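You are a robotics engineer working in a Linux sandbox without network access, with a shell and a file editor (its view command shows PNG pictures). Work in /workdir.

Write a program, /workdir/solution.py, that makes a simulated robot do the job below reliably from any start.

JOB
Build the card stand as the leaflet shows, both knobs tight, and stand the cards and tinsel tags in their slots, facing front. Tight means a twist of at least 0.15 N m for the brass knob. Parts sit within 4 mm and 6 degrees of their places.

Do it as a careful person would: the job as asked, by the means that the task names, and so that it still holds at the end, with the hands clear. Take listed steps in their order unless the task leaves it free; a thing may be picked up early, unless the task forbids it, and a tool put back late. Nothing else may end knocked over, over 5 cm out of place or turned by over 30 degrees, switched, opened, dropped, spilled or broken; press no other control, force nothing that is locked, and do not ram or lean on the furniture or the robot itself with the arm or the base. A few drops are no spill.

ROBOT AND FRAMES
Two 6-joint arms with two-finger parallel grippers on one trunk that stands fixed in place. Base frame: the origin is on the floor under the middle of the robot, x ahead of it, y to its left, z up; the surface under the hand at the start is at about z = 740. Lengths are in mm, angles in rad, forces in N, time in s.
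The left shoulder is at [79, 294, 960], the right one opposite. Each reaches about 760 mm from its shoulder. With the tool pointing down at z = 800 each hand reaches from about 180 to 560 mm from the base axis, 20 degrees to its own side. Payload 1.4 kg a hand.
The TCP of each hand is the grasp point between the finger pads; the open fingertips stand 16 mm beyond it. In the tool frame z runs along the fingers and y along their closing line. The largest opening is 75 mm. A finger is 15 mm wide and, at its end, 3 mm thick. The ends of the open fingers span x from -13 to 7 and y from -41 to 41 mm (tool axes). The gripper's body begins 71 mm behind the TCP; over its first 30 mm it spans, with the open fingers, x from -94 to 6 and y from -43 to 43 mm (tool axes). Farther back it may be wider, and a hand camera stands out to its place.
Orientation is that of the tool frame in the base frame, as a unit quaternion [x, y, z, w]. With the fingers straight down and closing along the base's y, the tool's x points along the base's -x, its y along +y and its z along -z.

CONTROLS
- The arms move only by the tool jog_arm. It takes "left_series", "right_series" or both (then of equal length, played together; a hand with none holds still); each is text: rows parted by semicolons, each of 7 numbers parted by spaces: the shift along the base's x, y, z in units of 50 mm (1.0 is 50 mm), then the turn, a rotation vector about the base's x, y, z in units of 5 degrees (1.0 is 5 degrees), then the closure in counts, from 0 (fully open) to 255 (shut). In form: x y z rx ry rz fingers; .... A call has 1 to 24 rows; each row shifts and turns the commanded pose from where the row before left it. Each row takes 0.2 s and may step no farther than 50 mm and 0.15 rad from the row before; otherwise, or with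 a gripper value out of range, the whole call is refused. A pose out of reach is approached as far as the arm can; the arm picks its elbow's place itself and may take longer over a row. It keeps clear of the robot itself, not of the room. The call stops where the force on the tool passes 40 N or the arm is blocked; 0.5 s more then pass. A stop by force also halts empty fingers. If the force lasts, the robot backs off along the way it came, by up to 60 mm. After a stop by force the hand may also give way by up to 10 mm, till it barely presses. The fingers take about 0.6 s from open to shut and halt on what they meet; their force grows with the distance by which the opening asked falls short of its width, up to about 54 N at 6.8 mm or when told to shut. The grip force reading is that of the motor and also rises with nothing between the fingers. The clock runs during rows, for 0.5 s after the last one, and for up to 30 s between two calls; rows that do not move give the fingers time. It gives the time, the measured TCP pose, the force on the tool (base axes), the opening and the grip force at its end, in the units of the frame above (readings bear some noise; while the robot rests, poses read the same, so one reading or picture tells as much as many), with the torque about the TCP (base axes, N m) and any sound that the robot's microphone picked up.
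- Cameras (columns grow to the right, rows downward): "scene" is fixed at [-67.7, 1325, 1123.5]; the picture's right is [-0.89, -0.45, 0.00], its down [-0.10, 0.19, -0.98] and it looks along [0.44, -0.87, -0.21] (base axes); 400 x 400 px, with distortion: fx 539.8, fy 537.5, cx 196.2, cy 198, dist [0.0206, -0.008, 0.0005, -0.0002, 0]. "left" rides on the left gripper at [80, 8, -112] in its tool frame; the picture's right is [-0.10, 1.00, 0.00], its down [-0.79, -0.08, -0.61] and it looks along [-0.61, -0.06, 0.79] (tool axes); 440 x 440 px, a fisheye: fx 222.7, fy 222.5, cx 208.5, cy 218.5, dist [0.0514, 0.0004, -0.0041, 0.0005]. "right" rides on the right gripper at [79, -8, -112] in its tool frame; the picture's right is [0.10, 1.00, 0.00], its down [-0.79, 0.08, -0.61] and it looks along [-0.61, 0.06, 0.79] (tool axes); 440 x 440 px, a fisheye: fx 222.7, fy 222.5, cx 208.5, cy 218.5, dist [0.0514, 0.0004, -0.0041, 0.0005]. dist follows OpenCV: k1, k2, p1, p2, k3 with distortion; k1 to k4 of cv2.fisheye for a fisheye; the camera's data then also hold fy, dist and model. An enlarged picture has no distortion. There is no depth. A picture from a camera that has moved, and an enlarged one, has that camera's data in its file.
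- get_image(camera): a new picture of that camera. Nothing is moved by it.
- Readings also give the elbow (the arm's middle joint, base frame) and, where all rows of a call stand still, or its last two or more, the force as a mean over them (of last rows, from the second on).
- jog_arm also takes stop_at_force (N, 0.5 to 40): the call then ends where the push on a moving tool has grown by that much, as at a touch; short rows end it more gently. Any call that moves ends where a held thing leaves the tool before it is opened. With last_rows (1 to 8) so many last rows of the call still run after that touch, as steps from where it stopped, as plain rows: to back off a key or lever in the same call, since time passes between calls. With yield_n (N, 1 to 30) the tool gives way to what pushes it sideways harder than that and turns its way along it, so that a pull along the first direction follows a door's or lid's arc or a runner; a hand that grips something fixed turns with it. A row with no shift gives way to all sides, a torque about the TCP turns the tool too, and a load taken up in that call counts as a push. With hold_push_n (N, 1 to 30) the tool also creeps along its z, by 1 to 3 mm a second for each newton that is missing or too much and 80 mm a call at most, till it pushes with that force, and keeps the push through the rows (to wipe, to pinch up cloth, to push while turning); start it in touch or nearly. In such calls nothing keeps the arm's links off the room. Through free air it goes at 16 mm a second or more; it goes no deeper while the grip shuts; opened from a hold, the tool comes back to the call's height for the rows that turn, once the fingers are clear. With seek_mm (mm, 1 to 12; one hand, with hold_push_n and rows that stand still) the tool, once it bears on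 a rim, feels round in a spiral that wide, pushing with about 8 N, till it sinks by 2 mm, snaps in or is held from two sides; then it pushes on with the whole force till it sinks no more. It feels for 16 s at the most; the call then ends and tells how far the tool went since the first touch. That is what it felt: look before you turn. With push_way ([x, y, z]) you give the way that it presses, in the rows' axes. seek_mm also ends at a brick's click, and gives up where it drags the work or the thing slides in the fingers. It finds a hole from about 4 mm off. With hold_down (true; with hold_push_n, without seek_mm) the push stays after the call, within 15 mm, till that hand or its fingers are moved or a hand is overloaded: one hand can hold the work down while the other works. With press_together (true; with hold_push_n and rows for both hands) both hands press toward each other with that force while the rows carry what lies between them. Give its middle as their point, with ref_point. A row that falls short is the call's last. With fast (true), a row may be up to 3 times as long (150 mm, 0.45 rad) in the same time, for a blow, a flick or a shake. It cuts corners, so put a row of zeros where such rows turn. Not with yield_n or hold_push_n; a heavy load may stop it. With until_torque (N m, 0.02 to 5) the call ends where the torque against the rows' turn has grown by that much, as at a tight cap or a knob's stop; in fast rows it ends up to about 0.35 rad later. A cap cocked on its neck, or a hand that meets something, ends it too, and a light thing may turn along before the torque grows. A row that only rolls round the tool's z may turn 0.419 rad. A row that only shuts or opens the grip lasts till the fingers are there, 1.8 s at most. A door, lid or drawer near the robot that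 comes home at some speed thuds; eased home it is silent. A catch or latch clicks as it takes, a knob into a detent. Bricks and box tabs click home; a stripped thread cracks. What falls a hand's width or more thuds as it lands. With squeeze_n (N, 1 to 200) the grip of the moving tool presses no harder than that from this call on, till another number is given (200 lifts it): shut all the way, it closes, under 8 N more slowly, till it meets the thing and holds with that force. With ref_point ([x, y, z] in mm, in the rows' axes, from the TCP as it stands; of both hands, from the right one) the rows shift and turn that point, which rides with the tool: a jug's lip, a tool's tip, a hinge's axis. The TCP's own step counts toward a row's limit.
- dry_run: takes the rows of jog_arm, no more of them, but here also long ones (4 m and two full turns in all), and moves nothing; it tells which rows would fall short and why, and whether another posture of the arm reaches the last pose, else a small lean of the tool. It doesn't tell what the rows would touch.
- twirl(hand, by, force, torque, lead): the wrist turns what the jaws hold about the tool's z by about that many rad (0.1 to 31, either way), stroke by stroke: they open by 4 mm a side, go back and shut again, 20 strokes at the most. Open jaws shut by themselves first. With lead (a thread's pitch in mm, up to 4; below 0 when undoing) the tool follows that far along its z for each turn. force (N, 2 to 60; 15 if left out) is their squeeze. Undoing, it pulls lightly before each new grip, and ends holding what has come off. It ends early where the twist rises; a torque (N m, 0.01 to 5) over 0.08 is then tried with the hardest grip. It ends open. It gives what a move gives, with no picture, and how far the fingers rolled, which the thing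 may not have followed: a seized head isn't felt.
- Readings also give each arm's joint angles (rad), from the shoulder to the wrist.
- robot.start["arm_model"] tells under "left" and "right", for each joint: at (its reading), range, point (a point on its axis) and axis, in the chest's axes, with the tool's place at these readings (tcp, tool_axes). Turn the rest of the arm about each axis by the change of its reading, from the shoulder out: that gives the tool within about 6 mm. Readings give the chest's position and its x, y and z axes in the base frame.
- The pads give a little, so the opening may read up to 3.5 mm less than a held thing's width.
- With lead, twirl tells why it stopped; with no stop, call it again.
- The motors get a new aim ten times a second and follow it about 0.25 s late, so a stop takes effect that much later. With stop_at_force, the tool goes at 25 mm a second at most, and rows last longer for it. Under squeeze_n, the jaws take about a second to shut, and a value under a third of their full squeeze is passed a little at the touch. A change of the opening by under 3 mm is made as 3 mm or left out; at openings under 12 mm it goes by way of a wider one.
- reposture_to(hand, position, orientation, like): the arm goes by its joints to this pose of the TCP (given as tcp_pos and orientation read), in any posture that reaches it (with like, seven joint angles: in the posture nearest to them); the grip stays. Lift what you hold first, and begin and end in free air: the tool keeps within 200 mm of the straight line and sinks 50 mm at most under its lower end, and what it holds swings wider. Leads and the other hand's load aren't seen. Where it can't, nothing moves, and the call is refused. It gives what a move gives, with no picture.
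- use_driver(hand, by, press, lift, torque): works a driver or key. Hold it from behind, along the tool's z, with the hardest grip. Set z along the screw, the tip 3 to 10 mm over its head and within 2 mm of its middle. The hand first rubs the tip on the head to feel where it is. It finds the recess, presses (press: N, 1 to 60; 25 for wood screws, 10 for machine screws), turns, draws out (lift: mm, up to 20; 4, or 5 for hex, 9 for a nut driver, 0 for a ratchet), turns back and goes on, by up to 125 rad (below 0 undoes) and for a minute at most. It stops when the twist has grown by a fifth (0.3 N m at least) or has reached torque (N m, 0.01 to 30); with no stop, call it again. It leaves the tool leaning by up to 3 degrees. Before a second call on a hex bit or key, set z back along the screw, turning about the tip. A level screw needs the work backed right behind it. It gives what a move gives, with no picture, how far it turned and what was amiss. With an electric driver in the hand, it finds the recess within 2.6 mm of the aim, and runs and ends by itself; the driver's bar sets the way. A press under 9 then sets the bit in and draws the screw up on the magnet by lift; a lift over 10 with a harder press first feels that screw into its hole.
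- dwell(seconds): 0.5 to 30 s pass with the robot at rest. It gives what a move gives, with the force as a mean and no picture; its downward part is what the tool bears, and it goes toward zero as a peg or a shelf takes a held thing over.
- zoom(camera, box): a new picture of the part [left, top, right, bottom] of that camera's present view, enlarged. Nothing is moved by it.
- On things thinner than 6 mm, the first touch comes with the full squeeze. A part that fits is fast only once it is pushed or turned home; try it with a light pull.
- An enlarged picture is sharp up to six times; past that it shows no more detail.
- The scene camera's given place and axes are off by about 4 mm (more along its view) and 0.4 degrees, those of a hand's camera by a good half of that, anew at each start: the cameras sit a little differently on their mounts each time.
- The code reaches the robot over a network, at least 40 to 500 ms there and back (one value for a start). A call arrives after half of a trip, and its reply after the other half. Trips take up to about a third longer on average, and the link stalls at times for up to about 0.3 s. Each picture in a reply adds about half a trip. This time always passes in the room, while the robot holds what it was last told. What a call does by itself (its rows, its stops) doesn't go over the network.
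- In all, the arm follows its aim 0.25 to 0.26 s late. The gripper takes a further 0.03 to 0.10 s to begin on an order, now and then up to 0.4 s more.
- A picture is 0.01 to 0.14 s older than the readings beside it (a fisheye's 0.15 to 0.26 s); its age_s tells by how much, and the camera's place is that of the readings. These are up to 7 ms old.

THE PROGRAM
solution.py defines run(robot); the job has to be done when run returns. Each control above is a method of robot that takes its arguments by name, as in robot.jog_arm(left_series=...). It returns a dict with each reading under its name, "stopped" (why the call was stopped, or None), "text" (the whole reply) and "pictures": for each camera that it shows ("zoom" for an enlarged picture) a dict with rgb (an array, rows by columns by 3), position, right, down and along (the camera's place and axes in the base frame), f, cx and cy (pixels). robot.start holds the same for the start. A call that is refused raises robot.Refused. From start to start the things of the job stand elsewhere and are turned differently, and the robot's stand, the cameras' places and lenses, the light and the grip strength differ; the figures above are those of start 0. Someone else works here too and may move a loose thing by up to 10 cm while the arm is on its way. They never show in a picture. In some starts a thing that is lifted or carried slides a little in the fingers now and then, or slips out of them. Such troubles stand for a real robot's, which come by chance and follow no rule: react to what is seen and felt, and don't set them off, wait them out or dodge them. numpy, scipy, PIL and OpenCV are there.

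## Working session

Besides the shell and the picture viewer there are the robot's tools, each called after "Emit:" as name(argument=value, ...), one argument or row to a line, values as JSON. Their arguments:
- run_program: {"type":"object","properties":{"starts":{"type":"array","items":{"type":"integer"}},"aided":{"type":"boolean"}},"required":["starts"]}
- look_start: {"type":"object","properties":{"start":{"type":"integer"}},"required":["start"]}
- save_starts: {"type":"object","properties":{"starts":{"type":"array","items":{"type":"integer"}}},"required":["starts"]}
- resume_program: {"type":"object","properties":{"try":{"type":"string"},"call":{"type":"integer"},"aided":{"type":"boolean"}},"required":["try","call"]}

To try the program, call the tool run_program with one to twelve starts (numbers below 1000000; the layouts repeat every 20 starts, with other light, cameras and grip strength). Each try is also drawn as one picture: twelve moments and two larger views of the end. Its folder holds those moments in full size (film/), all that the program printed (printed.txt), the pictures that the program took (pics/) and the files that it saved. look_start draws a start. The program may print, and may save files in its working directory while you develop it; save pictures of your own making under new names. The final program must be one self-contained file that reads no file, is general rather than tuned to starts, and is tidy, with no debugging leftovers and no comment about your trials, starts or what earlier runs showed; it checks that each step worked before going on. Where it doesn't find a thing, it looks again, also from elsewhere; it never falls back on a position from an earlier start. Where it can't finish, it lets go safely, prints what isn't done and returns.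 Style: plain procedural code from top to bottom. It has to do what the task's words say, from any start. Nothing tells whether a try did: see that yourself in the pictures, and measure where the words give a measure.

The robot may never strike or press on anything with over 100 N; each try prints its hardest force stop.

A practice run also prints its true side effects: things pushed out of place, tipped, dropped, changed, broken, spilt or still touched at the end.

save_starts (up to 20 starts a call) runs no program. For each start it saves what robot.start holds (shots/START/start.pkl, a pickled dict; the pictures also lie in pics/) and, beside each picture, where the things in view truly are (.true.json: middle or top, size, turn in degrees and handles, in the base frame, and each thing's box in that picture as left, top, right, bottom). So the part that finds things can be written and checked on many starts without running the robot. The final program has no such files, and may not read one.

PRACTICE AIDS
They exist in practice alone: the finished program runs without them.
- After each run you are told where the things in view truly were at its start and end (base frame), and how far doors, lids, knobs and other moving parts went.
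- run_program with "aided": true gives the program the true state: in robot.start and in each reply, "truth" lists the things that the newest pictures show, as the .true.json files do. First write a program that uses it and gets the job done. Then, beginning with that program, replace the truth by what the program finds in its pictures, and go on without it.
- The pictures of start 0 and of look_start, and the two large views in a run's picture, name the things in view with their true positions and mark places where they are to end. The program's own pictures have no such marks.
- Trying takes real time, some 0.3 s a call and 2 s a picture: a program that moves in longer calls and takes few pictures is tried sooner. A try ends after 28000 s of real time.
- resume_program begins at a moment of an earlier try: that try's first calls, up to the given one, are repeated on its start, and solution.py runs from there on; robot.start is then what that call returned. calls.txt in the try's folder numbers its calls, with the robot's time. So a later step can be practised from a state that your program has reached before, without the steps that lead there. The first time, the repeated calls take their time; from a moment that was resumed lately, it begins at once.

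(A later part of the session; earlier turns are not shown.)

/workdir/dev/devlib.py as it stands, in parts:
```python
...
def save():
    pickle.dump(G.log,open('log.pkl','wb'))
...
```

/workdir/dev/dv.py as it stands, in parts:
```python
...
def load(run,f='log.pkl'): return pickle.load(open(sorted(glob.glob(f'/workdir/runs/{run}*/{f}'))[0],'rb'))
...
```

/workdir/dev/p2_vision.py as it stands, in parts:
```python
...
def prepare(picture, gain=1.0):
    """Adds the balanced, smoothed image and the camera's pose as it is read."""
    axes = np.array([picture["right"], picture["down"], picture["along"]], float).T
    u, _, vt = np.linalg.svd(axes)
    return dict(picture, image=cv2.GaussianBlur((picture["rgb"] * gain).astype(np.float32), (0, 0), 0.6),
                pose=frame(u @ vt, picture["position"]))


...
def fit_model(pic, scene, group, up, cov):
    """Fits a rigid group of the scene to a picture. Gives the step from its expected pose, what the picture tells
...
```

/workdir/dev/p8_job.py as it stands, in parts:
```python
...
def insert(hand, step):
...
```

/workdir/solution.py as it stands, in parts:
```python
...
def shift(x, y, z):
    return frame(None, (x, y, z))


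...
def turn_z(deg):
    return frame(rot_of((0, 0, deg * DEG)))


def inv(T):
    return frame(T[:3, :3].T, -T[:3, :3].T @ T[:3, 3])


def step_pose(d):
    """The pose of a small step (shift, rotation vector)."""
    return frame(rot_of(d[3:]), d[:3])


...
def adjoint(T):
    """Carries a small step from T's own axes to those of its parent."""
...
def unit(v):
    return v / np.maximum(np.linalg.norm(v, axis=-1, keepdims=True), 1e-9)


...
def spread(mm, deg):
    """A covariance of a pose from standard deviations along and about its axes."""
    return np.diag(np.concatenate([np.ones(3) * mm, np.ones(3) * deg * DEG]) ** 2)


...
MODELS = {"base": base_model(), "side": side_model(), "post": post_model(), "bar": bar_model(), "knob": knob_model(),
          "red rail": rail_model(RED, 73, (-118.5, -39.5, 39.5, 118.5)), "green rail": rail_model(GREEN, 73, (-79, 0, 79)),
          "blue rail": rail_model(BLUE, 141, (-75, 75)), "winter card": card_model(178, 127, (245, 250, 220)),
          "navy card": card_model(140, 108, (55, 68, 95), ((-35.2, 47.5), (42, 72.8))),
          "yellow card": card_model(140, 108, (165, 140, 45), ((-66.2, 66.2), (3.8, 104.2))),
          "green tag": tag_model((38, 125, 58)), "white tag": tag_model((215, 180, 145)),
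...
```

View /tmp/m/f.png

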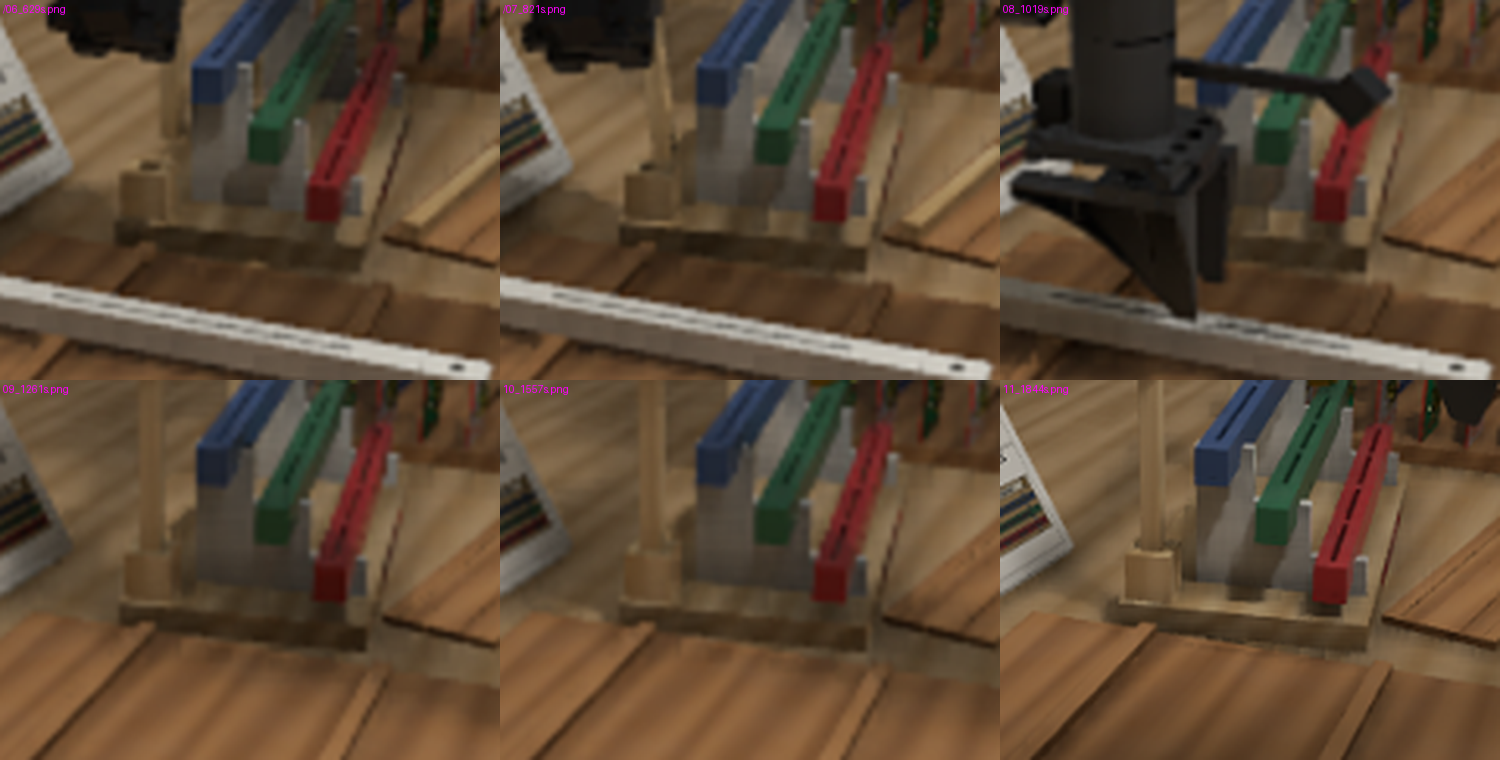

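```bash
cd /workdir/dev; sed -n 22,150p p7_grips.py; sed -n 185,222p p7_grips.py; sed -n 290,330p p7_grips.py; sed -n '/^def doubt_posture/,/^def [a-z_]*(/p;/^def doubt_arms/,/^def [a-z_]*(/p;/^def joints_for/,/^def [a-z_]*(/p;/^def bend_elbow/,/^def [a-z_]*(/p' p*.py; sed -n 175,195p p8_job.py
```

```text
        places = [(y, top - down, y / 35 + cost) for y in (0, half / 2, half - 14) for down, cost in ((14, 0), (8, 1.5))]
        places += [(half - 14, top * part, 2) for part in (0.7, 0.45, 0.15)]
    return places + [(-y, z, cost) for y, z, cost in places if y]


def twins(kind):
    """The turns that leave a part as it is."""
    return [turn_z(a) for a in range(0, 360, 180 if kind in BEAMS else {"post": 90, "knob": 20}.get(kind, 360))]


def make_grip(kind, pose, width, cost=0.0, number=-1):
    """A grip: the tool's pose in the part, the width held, a cost, and how far back the fingers stand clear."""
    back = 36.0
    while gap(blocks_of([(hand_model(0), pose @ shift(0, 0, -back))]), MODELS[kind]["blocks"]) < 16:
        back += 6
    return SimpleNamespace(pose=pose, width=width, cost=cost, number=number, back=shift(0, 0, -back))


@lru_cache(maxsize=None)
def grips_of(kind):
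    """The grips by a part's faces; for a side that lies flat, also by the edges of its highest or lowest step."""
    model, grips = MODELS[kind], []
    for y, z, cost in pad_places(kind):
        faces = [(shift(0, y, z), 2 * model["high"][0])]
        if kind in BEAMS:
            faces.append((shift(0, y, model["high"][2] / 2) @ turn_y(90), model["high"][2]))
        for (middle, width), angle, flip in product(faces, range(-180, 180, 15), (90, -90)):
            pose = middle @ turn_x(angle) @ turn_z(flip) @ turn_y(180) @ inv(PAD)
            hand = blocks_of([(hand_model(round(width + 4)), pose)])
            if gap(hand[:4], model["blocks"]) > 12 and gap(hand[4:], model["blocks"]) > 1:
                grips.append(make_grip(kind, pose, width, cost, len(grips)))
    if kind == "side":
        middles = shift(0, -40, 100), shift(0, 54, 20) @ turn_x(90)
        for middle, face, angle, flip in product(middles, (0, 180), range(-30, 31, 15), (0, 180)):
            tips = middle @ turn_y(face) @ shift(2.5 - 7 * abs(np.sin(angle * DEG)), 0, 0)
            pose = tips @ turn_y(90 + angle) @ turn_z(flip) @ shift(0, 0, -16)
            grips.append(make_grip(kind, pose, 40, EDGE_COST + abs(angle) / 10, len(grips)))
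    return grips


def options(kind, pose, rise, grips, hands=HANDS, swings=(), askew=0, leeway=0):
    """The ways in which an arm can reach a part at a pose, lift it, back off from it and swing it about its axis;
    cheapest first. A hand that stands askew about that axis rolls the part as it shuts."""
    found = []
    for grip, twin, hand in product(grips, twins(kind), hands):
        tool = pose @ turn_z(askew) @ twin @ grip.pose
        if tool[2, 2] > 0.2:
            continue
        poses = [tool, tool @ grip.back, shift(0, 0, rise) @ tool] + [pose @ turn_z(a) @ twin @ grip.pose for a in swings]
        margin, least = 1.0, 0.06 - 0.015 * leeway
        for T in poses:
            margin = min(margin, joints_for(hand, T)[1]) if margin > least else margin
        if margin > least:
            cost = grip.cost + 14 * max(0, 0.25 - margin) + 35 * max(0, 0.13 - margin) + 1.5 * (1 + tool[2, 2]) + abs(askew) / 4
            cost += now.whim * now.rng.random()
            found.append(SimpleNamespace(cost=cost, hand=hand, grip=grip, twin=twin, tool=tool, poses=poses, askew=askew,
                                         leeway=leeway, full=None))
    return sorted(found, key=lambda option: option.cost)


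def full_cost(option, room, slacks):
    """An option's cost with its nearness to other things, with the jaws wider than the part by the best of some slacks."""
    if option.full is None:
        option.full = np.inf
        for slack in slacks:
            least, opening = 10.0, option.grip.width + slack
            for T in option.poses + [option.tool @ shift(0, 0, -20)]:
                if least > 1 - option.leeway:
                    least = min(least, clearance(option.hand, joints_for(option.hand, T)[0], opening, room))
            cost = option.cost + 0.06 * ((10 - least) ** 2 + (10 - slack / 2) ** 2)
            if least > 1 - option.leeway and cost < option.full:
                option.full, option.opening = cost, opening
            if least > 8:
                break
    return option.full


def cheapest(choices, room, slacks, count):
    found = []
    for option in choices:
        if len(found) >= count:
            break
        if full_cost(option, room, slacks) < np.inf:
            found.append(option)
    return sorted(found, key=lambda option: option.full)


def present_grip(hand):
    """The grip in which a hand holds its part."""
    thing, width = now.things[now.arms[hand].held], now.arms[hand].width
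    return make_grip(thing.kind, inv(thing.pose), width, EDGE_COST * (width > 30))


# ---------------------------------------------------------------- passing a part from hand to hand

def crowding(held, grip):
    """What speaks against taking a part in one grip from a hand that holds it in another."""
    holder = blocks_of([(hand_model(round(held.width + 16)), held.pose)])
    apart = min(gap(holder, blocks_of([(hand_model(round(grip.width + 20)), grip.pose @ back)])) for back in (np.eye(4), grip.back))
    return 0.25 * max(0, 20 - apart) if apart > (6 if held.number < 0 else 10) else np.inf


def meeting_place(hand, held, grip, kind):
    """Joint angles at which this hand can pass a part from one grip to the other hand's, or None."""
    taker, room, load = other(hand), fixtures(), (MODELS[kind], inv(held.pose))
    between = inv(held.pose) @ grip.pose
    starts = joints_now(hand), joints_now(taker)

    def rate(T):
        (own, own_margin), (q, margin) = joints_for(hand, T), joints_for(taker, T @ between)
        margin = min(margin, own_margin)
        if margin > 0.12:
            margin = min(margin, joints_for(taker, T @ between @ grip.back)[1], joints_for(hand, T @ held.back)[1])
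        way = np.linalg.norm((own - starts[0]) * LEVERS) + np.linalg.norm((q - starts[1]) * LEVERS)
        return way / 800 + 10 * max(0, 0.45 - margin) + np.linalg.norm(T[:3, 3] - (380, -40, 1020)) / 200, margin, T, own, q

    found = [rate(T) for T in now.meetings[hand]]
    for _ in range(300):
        toward, pitch = -SIDE[hand] * now.rng.uniform(-20, 110), now.rng.uniform(0, 110)
        spot = now.rng.uniform((280, -250, 900), (500, 150, 1150))
        found.append(rate(tool_pose(spot, toward + now.rng.uniform(-120, 120), pitch, toward)))
    for size in (1.0, 0.5):
        found.sort(key=lambda f: f[0])
        if found[0][1] < -0.3 * size:
            return None
        found += [rate(f[2] @ step_pose(now.rng.normal(size=6) * np.repeat((50, 0.3), 3) * size)) for f in found[:25] * 6]
    searches = 0
    for _, _, T, own, q in sorted((f for f in found if f[1] > 0.12), key=lambda f: f[0])[:80]:
        mine, its = arm_links(hand, own, held.width), arm_links(taker, q, grip.width + 20)
                meeting = meeting_place(start.hand, start.grip, grip, kind)
                if meeting is not None and (not after or meeting_place(other(start.hand), grip, after, kind) is not None):
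                    best = total, start, grip, meeting
    return best


def direct_pick(picks, places, room):
    """The cheapest of these picks whose grip also serves for one of these places: (cost, pick)."""
    best, by_grip = (np.inf, None), {}
    for place in places:
        by_grip.setdefault((place.hand, place.grip.number), []).append(place)
    pairs = [(pick, place) for pick in picks for place in by_grip.get((pick.hand, pick.grip.number), [])]
    for pick, place in sorted(pairs, key=lambda pair: pair[0].cost + pair[1].cost):
        if pick.cost + place.cost >= best[0]:
            break
        if full_cost(place, room, [12]) < np.inf:
            best = min(best, (full_cost(pick, room, PICK_SLACKS) + place.full, pick), key=lambda b: b[0])
    return best


def choose_pick(name, places):
    """The best way to pick a part up, with a view to placing it in one of these ways, or else to laying it down elsewhere."""
    kind, room = now.things[name].kind, fixtures([name])
    for leeway in (0, 3):
        for askews in [(0,), (-12, 12, -22, 22)][:1 + (kind == "post")]:
            picks = [pick for askew in askews for pick in options(kind, pose_of(name), 35, grips_of(kind), askew=askew, leeway=leeway)]
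            picks.sort(key=lambda pick: pick.cost)
            best = direct_pick(picks, places, room)
            if picks and places and kind != "knob" and best[0] > picks[0].cost + places[0].cost + HANDOVER_COST:
                best = plan_passing(kind, cheapest(picks, room, PICK_SLACKS, 120), cheapest(places, room, [12], 40), best)
            if best[0] < np.inf:
                return best[1]
        spare = [] if places and is_card(name) else cheapest(picks, room, PICK_SLACKS, 20)
        if spare:
            return spare[0]
    raise Trouble("no grip on the " + name)


    """Where a part belongs. A beam lies along the line between its two supports."""
    poses = [pose_of(name) @ T @ shift(0, 0, -step.sink) @ turn_y(-step.lean) for name, T in step.supports]
    if len(poses) == 1:
        return poses[0]
    along = unit((poses[0] - poses[1])[:3, 3] * (1, 1, 0))
    return frame(np.array([np.cross(along, (0, 0, 1)), along, (0, 0, 1)]).T, (poses[0] + poses[1])[:3, 3] / 2)


def carrier_of(step):
    return step.supports[0][0] if len(step.supports) == 1 else "base"


def places_for(step, grips, hands=HANDS, leeway=0):
    kind = now.things[step.name].kind
    if kind == "knob":
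        return options(kind, seat_of(step) @ shift(0, 0, 5), step.depth + 18, grips, hands, (-35, -70), leeway=leeway)
    return options(kind, seat_of(step), step.depth + 23, grips, hands, leeway=leeway)


def hinders(first, second):
    """Tells whether one step's part, once in its seat, would leave the hands hardly a way to place another's."""
    kinds = [now.things[step.name].kind for step in (first, second)]
    room = np.concatenate([fixtures([second.name]), blocks_of([(MODELS[kinds[0]], seat_of(first))])])
    return len(cheapest(places_for(second, grips_of(kinds[1])), room, [12], 4)) < 4


def relabel(name, turn):
    """Turns a part's axes by a turn that leaves the part as it is."""
    thing, slope = now.things[name], adjoint(inv(turn))
    thing.pose = thing.pose @ turn
    now.cov[thing.at] = slope @ now.cov[thing.at]
    now.cov[:, thing.at] = now.cov[:, thing.at] @ slope.T


def off_seat(step):
    return pose_step(inv(seat_of(step)) @ pose_of(step.name))
def doubt_arms(part):
    """Gives back this part of the first doubt about the arms, in case that a wrong fit has misled the filter."""
    for arm in now.arms.values():
        now.cov[arm.at, arm.at] += part * np.diag(ARM_SPREAD ** 2)


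def doubt_posture(hand, name, cov):
def doubt_posture(hand, name, cov):
    """The arm may err so much in its present posture that a thing seems to have moved by this."""
    rest, turn = slice(now.arms[hand].at.stop - 6, now.arms[hand].at.stop), adjoint(relation(name, hand)[0])
    now.cov[rest, rest] += turn @ cov @ turn.T


def riders(name):
def joints_for(hand, T):
    """True joint angles for a true pose of the tool, and the room that their readings leave to the limits."""
    error = now.arms[hand].error
    q, room = arm_joints(hand, shift(*-error[12:15]) @ T)
    return q, min(room + 0.02, np.min(q - error[:6] - JOINT_LOW), np.min(JOINT_HIGH - q + error[:6]))


def joints_now(hand):
def bend_elbow(hand):
    """An elbow that has gone through its straight position comes back only while the hand sinks at full stretch."""
    q, stops = read_joints(hand), [(0, 0), (-0.47, 0), (-0.15, 0.17), (-0.39, 0.6)]
    if q[2] < 0.28:
        turns = np.vstack([np.linspace(a, b, 9)[1:] for a, b in zip(stops, stops[1:])])
        send({hand: [arm_pose(hand, within_limits(q + (0, lift, bend, -lift - bend, 0, 0))) for lift, bend in turns]})


def set_opening(hand, opening, **options):
def stops_for_base():
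    """The values of x to slide the base to, so that the hands reach the top bar. The post tray in front of it
    is moved along only where that is needed, and by 3 cm at the most."""
    touch = apply(pose_of("post tray"), [(41, -162, 0), (41, 106, 0)])[:, 0] + 85
    x = max(455, min(touch.max() + 16, 480), touch.mean() - 16)
    return [x - 16, x] if x < touch.max() + 10 else [x]


def draw_base(stops):
    """Slides the base toward the robot by its two sockets."""
    _, y, z = pose_of("base")[:3, 3]
    grips = {hand: shift(65, 148 * SIDE[hand], 44) @ tool_pose((0, 0, 0), 0, 45) @ inv(PAD) for hand in HANDS}
    turn = turn_z(np.interp(stops[-1], (475, 500), (0, 4)) * np.sign(-10 - y))      # this eases the wrist at the top bar
    for hand, grip in grips.items():         # a look from farther off keeps the close one from being misread
        travel(hand, joints_for(hand, pose_of("base") @ grip @ shift(0, 0, -130 - 10 * now.whim))[0])
        measure(hand, take_picture(hand), "base", whole=True)
    slide("base", grips, 32, 26, [shift(x, y, z) @ turn for x in stops])
    if len(stops) > 1:
        refind("post tray")
```

```bash
cd /workdir/runs; cat > /tmp/m/top.py <<'E'
import sys,glob,os,json
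import numpy as np
from PIL import Image, ImageDraw, ImageOps
runs=sys.argv[1:]
s=188; c=8
im=Image.new('RGB',(c*s,(len(runs)+1)//2*s))
for r,d in enumerate(runs):
    fs=sorted(glob.glob(d+'/pics/*_zoom.png'),key=lambda f:int(os.path.basename(f).split('_')[0]))
    for k,f in enumerate([fs[-10],fs[-9],fs[-8],fs[-3]]):
        t=Image.open(f).convert('RGB')
        j=json.load(open(f[:-4]+'.json'))
        if j['down'][2]>0: t=t.rotate(180)
        t=ImageOps.autocontrast(t.resize((s,s)),preserve_tone=True)
        ImageDraw.Draw(t).text((2,2),d[-3:]+' '+os.path.basename(f)[:-9],fill=(255,0,255))
        im.paste(t,((r%2*4+k)*s,r//2*s))
im.save('/tmp/m/t.png')
E
R="068_start192 068_start20* 068_start21*"; python3 /tmp/m/top.py $R; sed -i 's/214/166/g; s/c=7/c=9/' /tmp/m/knobs.py; python3 /tmp/m/knobs.py $R > /tmp/m/k.txt
```

```text
(no output)
```

View /tmp/m/t.png

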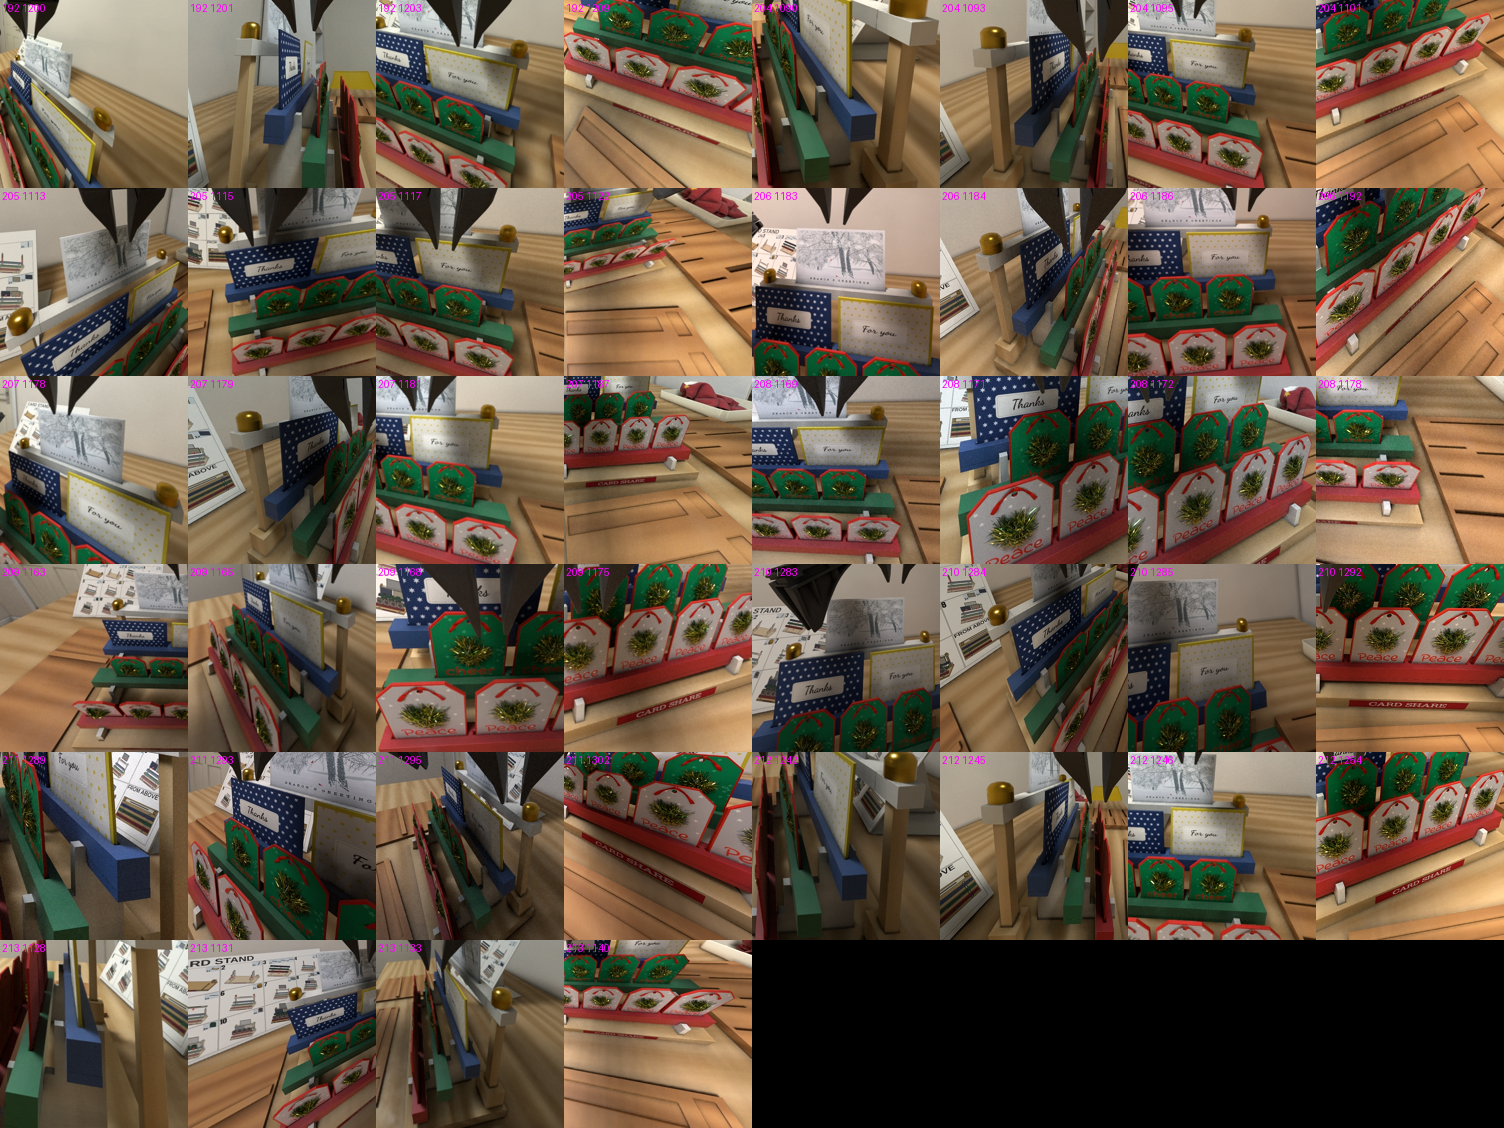

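View /tmp/m/k.png

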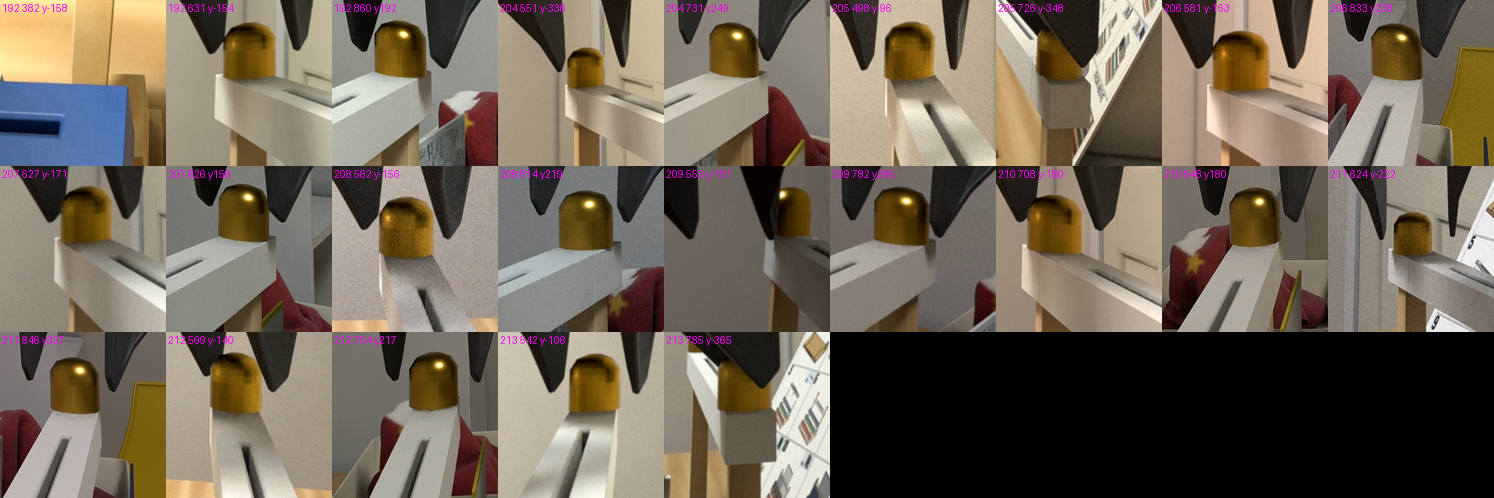

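```bash
cd /workdir/dev; sed -n 123,132p p8_job.py; sed -n 223,262p p7_grips.py; sed -n '/^def search_starts/,/^def [a-z_]*(/p;/^def edge_samples/,/^def [a-z_]*(/p' p2_vision.py; cat > z3.py <<'E'
import sys,glob,os,json
sys.path.insert(0,'/workdir/bak/final_068')
from solution import *
from PIL import Image
np.set_printoptions(precision=1,suppress=True,linewidth=200)
def scene_of(C,seat,y):
    bar=seat@shift(0,-y,-20)
    return [(m,inv(C)@T) for m,T in [(MODELS['bar'],bar),(MODELS['post'],bar@shift(0,y,-170)),(MODELS['post'],bar@shift(0,-y,-170))]],bar
def fit(pic,seat,y,cov):
    C=pic['pose']; sc,bar=scene_of(C,seat,y); A=adjoint(shift(0,y,20))
    st,inf,m,w=fit_model(pic,sc,[0,1,2],C[2,:3],A@cov@A.T)
    return bar@step_pose(st)@shift(0,y,20),m,w
def test(run,n,y,uv,dd):
    f='/workdir/runs/068_start%d/pics/%03d_zoom.png'%(run,n)
    j=json.load(open(f[:-4]+'.json')); j['rgb']=np.array(Image.open(f).convert('RGB'))
    pic=prepare(j,110/j['rgb'].mean((0,1))); C=pic['pose']; best=None; S=j['rgb'].shape[0]
    u=np.array(uv)/250*S
    if j['down'][2]>0: u=S-u
    ray=C[:3,:3]@unit(np.array([(u[0]-j['cx'])/j['f'],(u[1]-j['cy'])/j['f'],1]))
    for yaw in (0,7,14):
      for d in (dd-10,dd+10):
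        seat=shift(*(C[:3,3]+d*ray))@turn_z(yaw)
        for cov in (spread(6,4),spread(4,2),spread(4,2)): seat,m,w=fit(pic,seat,y,cov)
        if best is None or m>best[0]: best=(m,seat,m,w)
    true=best[1]; print(run,n,'ref m%.2f w%.0f'%best[2:],'d%.1f'%np.linalg.norm((inv(true)@C)[:3,3]))
    for sp in (3,10,16):
        out=[]
        for e in ((0,0,0),(-12,0,0),(-18,3,-4),(-22,-5,4),(-30,4,0),(15,8,0)):
            s2,m,w=fit(pic,true@shift(*e)@turn_z(1),y,spread(sp,1))
            out.append('%.0f(%.2f)'%(np.linalg.norm((inv(true)@s2)[:3,3]),m))
        print('   sp',sp,' '.join(out),flush=True)
for c in [(232,758,-148,(157,128),185),(232,764,-148,(167,136),165)][int(sys.argv[1])::2]: test(*c)
E
export OMP_NUM_THREADS=1; (python3 z3.py 0 > /tmp/m/a.txt &  python3 z3.py 1 > /tmp/m/b.txt; wait); cat /tmp/m/a.txt /tmp/m/b.txt
```

```text
def set_down(hand, places=()):
    name, tool = now.arms[hand].held, choose_spot(hand, places)
    travel(hand, joints_for(hand, shift(0, 0, 30) @ tool)[0])
    settle(hand, tool, PAD, -UP, (4, 4, 2), 2, straight(hand, tool))
    let_go(hand, None)
    loosen(name, spread(5, 5))


# ---------------------------------------------------------------- sliding the base and the rack within reach

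def choose_spot(hand, places):
    """The tool's pose that lays the held part on a free spot, as flat as the grip allows, and if possible so that
    it can be picked up there for one of these places. A knob may also go on the post tray, which both hands reach."""
    kind, (model, held), spots, found = now.things[now.arms[hand].held].kind, load_of(hand), [], []
    rests, room = [rest @ twin for rest in ways_to_lie(kind) for twin in twins(kind)], fixtures()
    for k in range(20000):
        x, y, yaw, tilt = now.rng.uniform((max(240, now.table_front + 40), -500, -180, -90), (560, 500, 180, 90))
        pose = turn_z(yaw) @ turn_y(tilt * (k % 8 == 0)) @ rests[now.rng.integers(len(rests))]
        pose = shift(0, 0, 1 - blocks_of([(model, pose), (hand_model(40), pose @ inv(held))])[:, 6:, 2].min()) @ pose
        floor = (x, y, TABLE_Z) if kind != "knob" or k % 3 else apply(pose_of("post tray"), now.rng.uniform((-26, -146, 9), (26, 90, 9)))
        cost = apply(pose, (model["low"] + model["high"]) / 2)[2] - 3 * pose[2, 2] + np.hypot(floor[0] - 320, floor[1]) / 100
        spots.append((cost, shift(*floor) @ pose))
    for cost, pose in sorted(spots, key=lambda spot: spot[0]):
        if found and (len(found) == 80 or cost > found[0][1] + 6):
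            break
        (q, margin), (over, over_margin) = (joints_for(hand, shift(0, 0, z) @ pose @ inv(held)) for z in (0, 30))
        if min(margin, over_margin) > 0.1 and all(clearance(hand, at, 50, room, None, (model, held)) > least
                                                  for at, least in ((q, 0), (over, 16))):
            picks = options(kind, pose, 35, grips_of(kind)) if places else []
            found.append((min(direct_pick(picks, places, room)[0], 50) + cost, cost, pose @ inv(held)))
    if not found:
        raise Trouble("no free spot for the " + kind)
    return min(found, key=lambda spot: spot[0])[2]


def choose_handover(hand, step, places):
    """How the hand can place the part that it holds, or else the other hand's grip on it and where they meet."""
    kind, room, held = now.things[step.name].kind, fixtures(), present_grip(hand)
    here = cheapest(places_for(step, [held], [hand], leeway=4), room, [12], 20)
    best = (here[0].full - 4 if here else np.inf, None, None, None)
    if kind != "knob":
        best = plan_passing(kind, [SimpleNamespace(hand=hand, grip=held, full=0.0)], cheapest(places, room, [12], 40), best)
    return (here[0], None, None) if here and not best[1] else (None, *best[2:])


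# ---------------------------------------------------------------- the places in the stand

SIDE_FOOT, POST_FOOT, SLOT_DEPTH = 8.0, 26.0, 13.5


def edge_samples(pic, scene, group, up, cov):
    """The edge points, each with the strongest edges of the right colours that the picture shows across it."""
    found = edge_points(pic, scene, group, up)
    if not found:
        return None
    J, uv, along, normal, extent, plus, minus = (found[k] for k in "J uv along normal extent plus minus".split())
    reach = int(np.clip(3 * np.sqrt(np.percentile((J @ cov * J).sum(1), 90)) + 4, 6, 70))
    line = uv[:, None] + normal[:, None] * np.arange(-reach, reach + 1)[:, None]
    width = np.minimum(extent / 4, 2.5)[:, None, None] * along[:, None]
    rgb = sum(sample(pic, line + s * width) for s in (-1, -0.5, 0, 0.5, 1)) / 5
    shading = 0.12 * (plus[:, :, None] * plus[:, None] + minus[:, :, None] * minus[:, None])
    noise = (0.004 * (plus + minus).sum(1) ** 2 / 3 + 20)[:, None, None] * np.eye(3)
    weights = unit(np.linalg.solve(shading + noise, (plus - minus)[..., None])[..., 0])
    change = np.gradient(rgb, axis=1)
    response = np.where(found["unsure"][:, None], np.linalg.norm(change, axis=2), (change * weights[:, None]).sum(2))
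    level = gaussian_filter1d(np.linalg.norm(rgb, axis=2), 3, axis=1) + 40
    strength = np.clip((response / level - 0.006) / 0.05, 0, None)
    left, right = np.roll(response, 1, 1), np.roll(response, -1, 1)
    peak = (response > left) & (response >= right) & in_picture(pic, line, 1)
    peak[:, [0, -1]] = False
    strength = np.where(peak, strength / (1 + strength), 0)
    offset = np.arange(-reach, reach + 1) + (right - left) / np.maximum(2 * (2 * response - left - right), 1e-6) * peak
    best = np.argsort(-strength, axis=1)[:, :8]
    return dict(found, offset=np.take_along_axis(offset, best, 1), strength=np.take_along_axis(strength, best, 1))


def edge_match(found, moved, sigma):
def search_starts(found, mean, cov, count):
    """The best of many steps drawn from the prior."""
    J = found["J"]
    pick = np.unique(np.linspace(0, len(J) - 1, 300).astype(int))
    scale = np.sqrt((J @ cov * J).sum(1).mean())
    sigma = max(1.0, scale / 4)
    grid = np.arange(-80, 81)
    table = found["strength"][pick, :, None] * np.exp(-0.5 * ((found["offset"][pick, :, None] - grid) / sigma) ** 2)
    table = np.log1p(table.max(1) / 0.15) * found["share"][pick, None] * len(J) / len(pick)
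    draws = np.random.default_rng(0).standard_normal((6000 if scale > 3 else 600, 6))
    steps = mean + 1.2 * draws @ np.linalg.cholesky(cov).T
    cells = np.clip(np.round(steps @ J[pick].T).astype(int) + 80, 0, 160)
    score = table[np.arange(len(pick)), cells].sum(1) - 0.3 * (draws ** 2).sum(1)
    return [np.zeros(6)] + list(steps[np.argsort(-score)[:count]]), sigma


def fit_model(pic, scene, group, up, cov):
232 758 ref m0.82 w68 d176.9
   sp 3 0(0.82) 0(0.82) 12(0.41) 6(0.64) 27(0.30) 1(0.83)
   sp 10 0(0.82) 0(0.83) 0(0.83) 0(0.82) 0(0.82) 0(0.83)
   sp 16 0(0.82) 0(0.82) 0(0.82) 0(0.82) 0(0.82) 0(0.82)
232 764 ref m0.56 w79 d168.2
   sp 3 0(0.57) 1(0.58) 17(0.27) 24(0.30) 24(0.29) 17(0.41)
   sp 10 0(0.57) 15(0.30) 0(0.55) 0(0.55) 17(0.31) 0(0.57)
   sp 16 0(0.56) 32(0.36) 18(0.31) 19(0.32) 17(0.32) 0(0.56)
```

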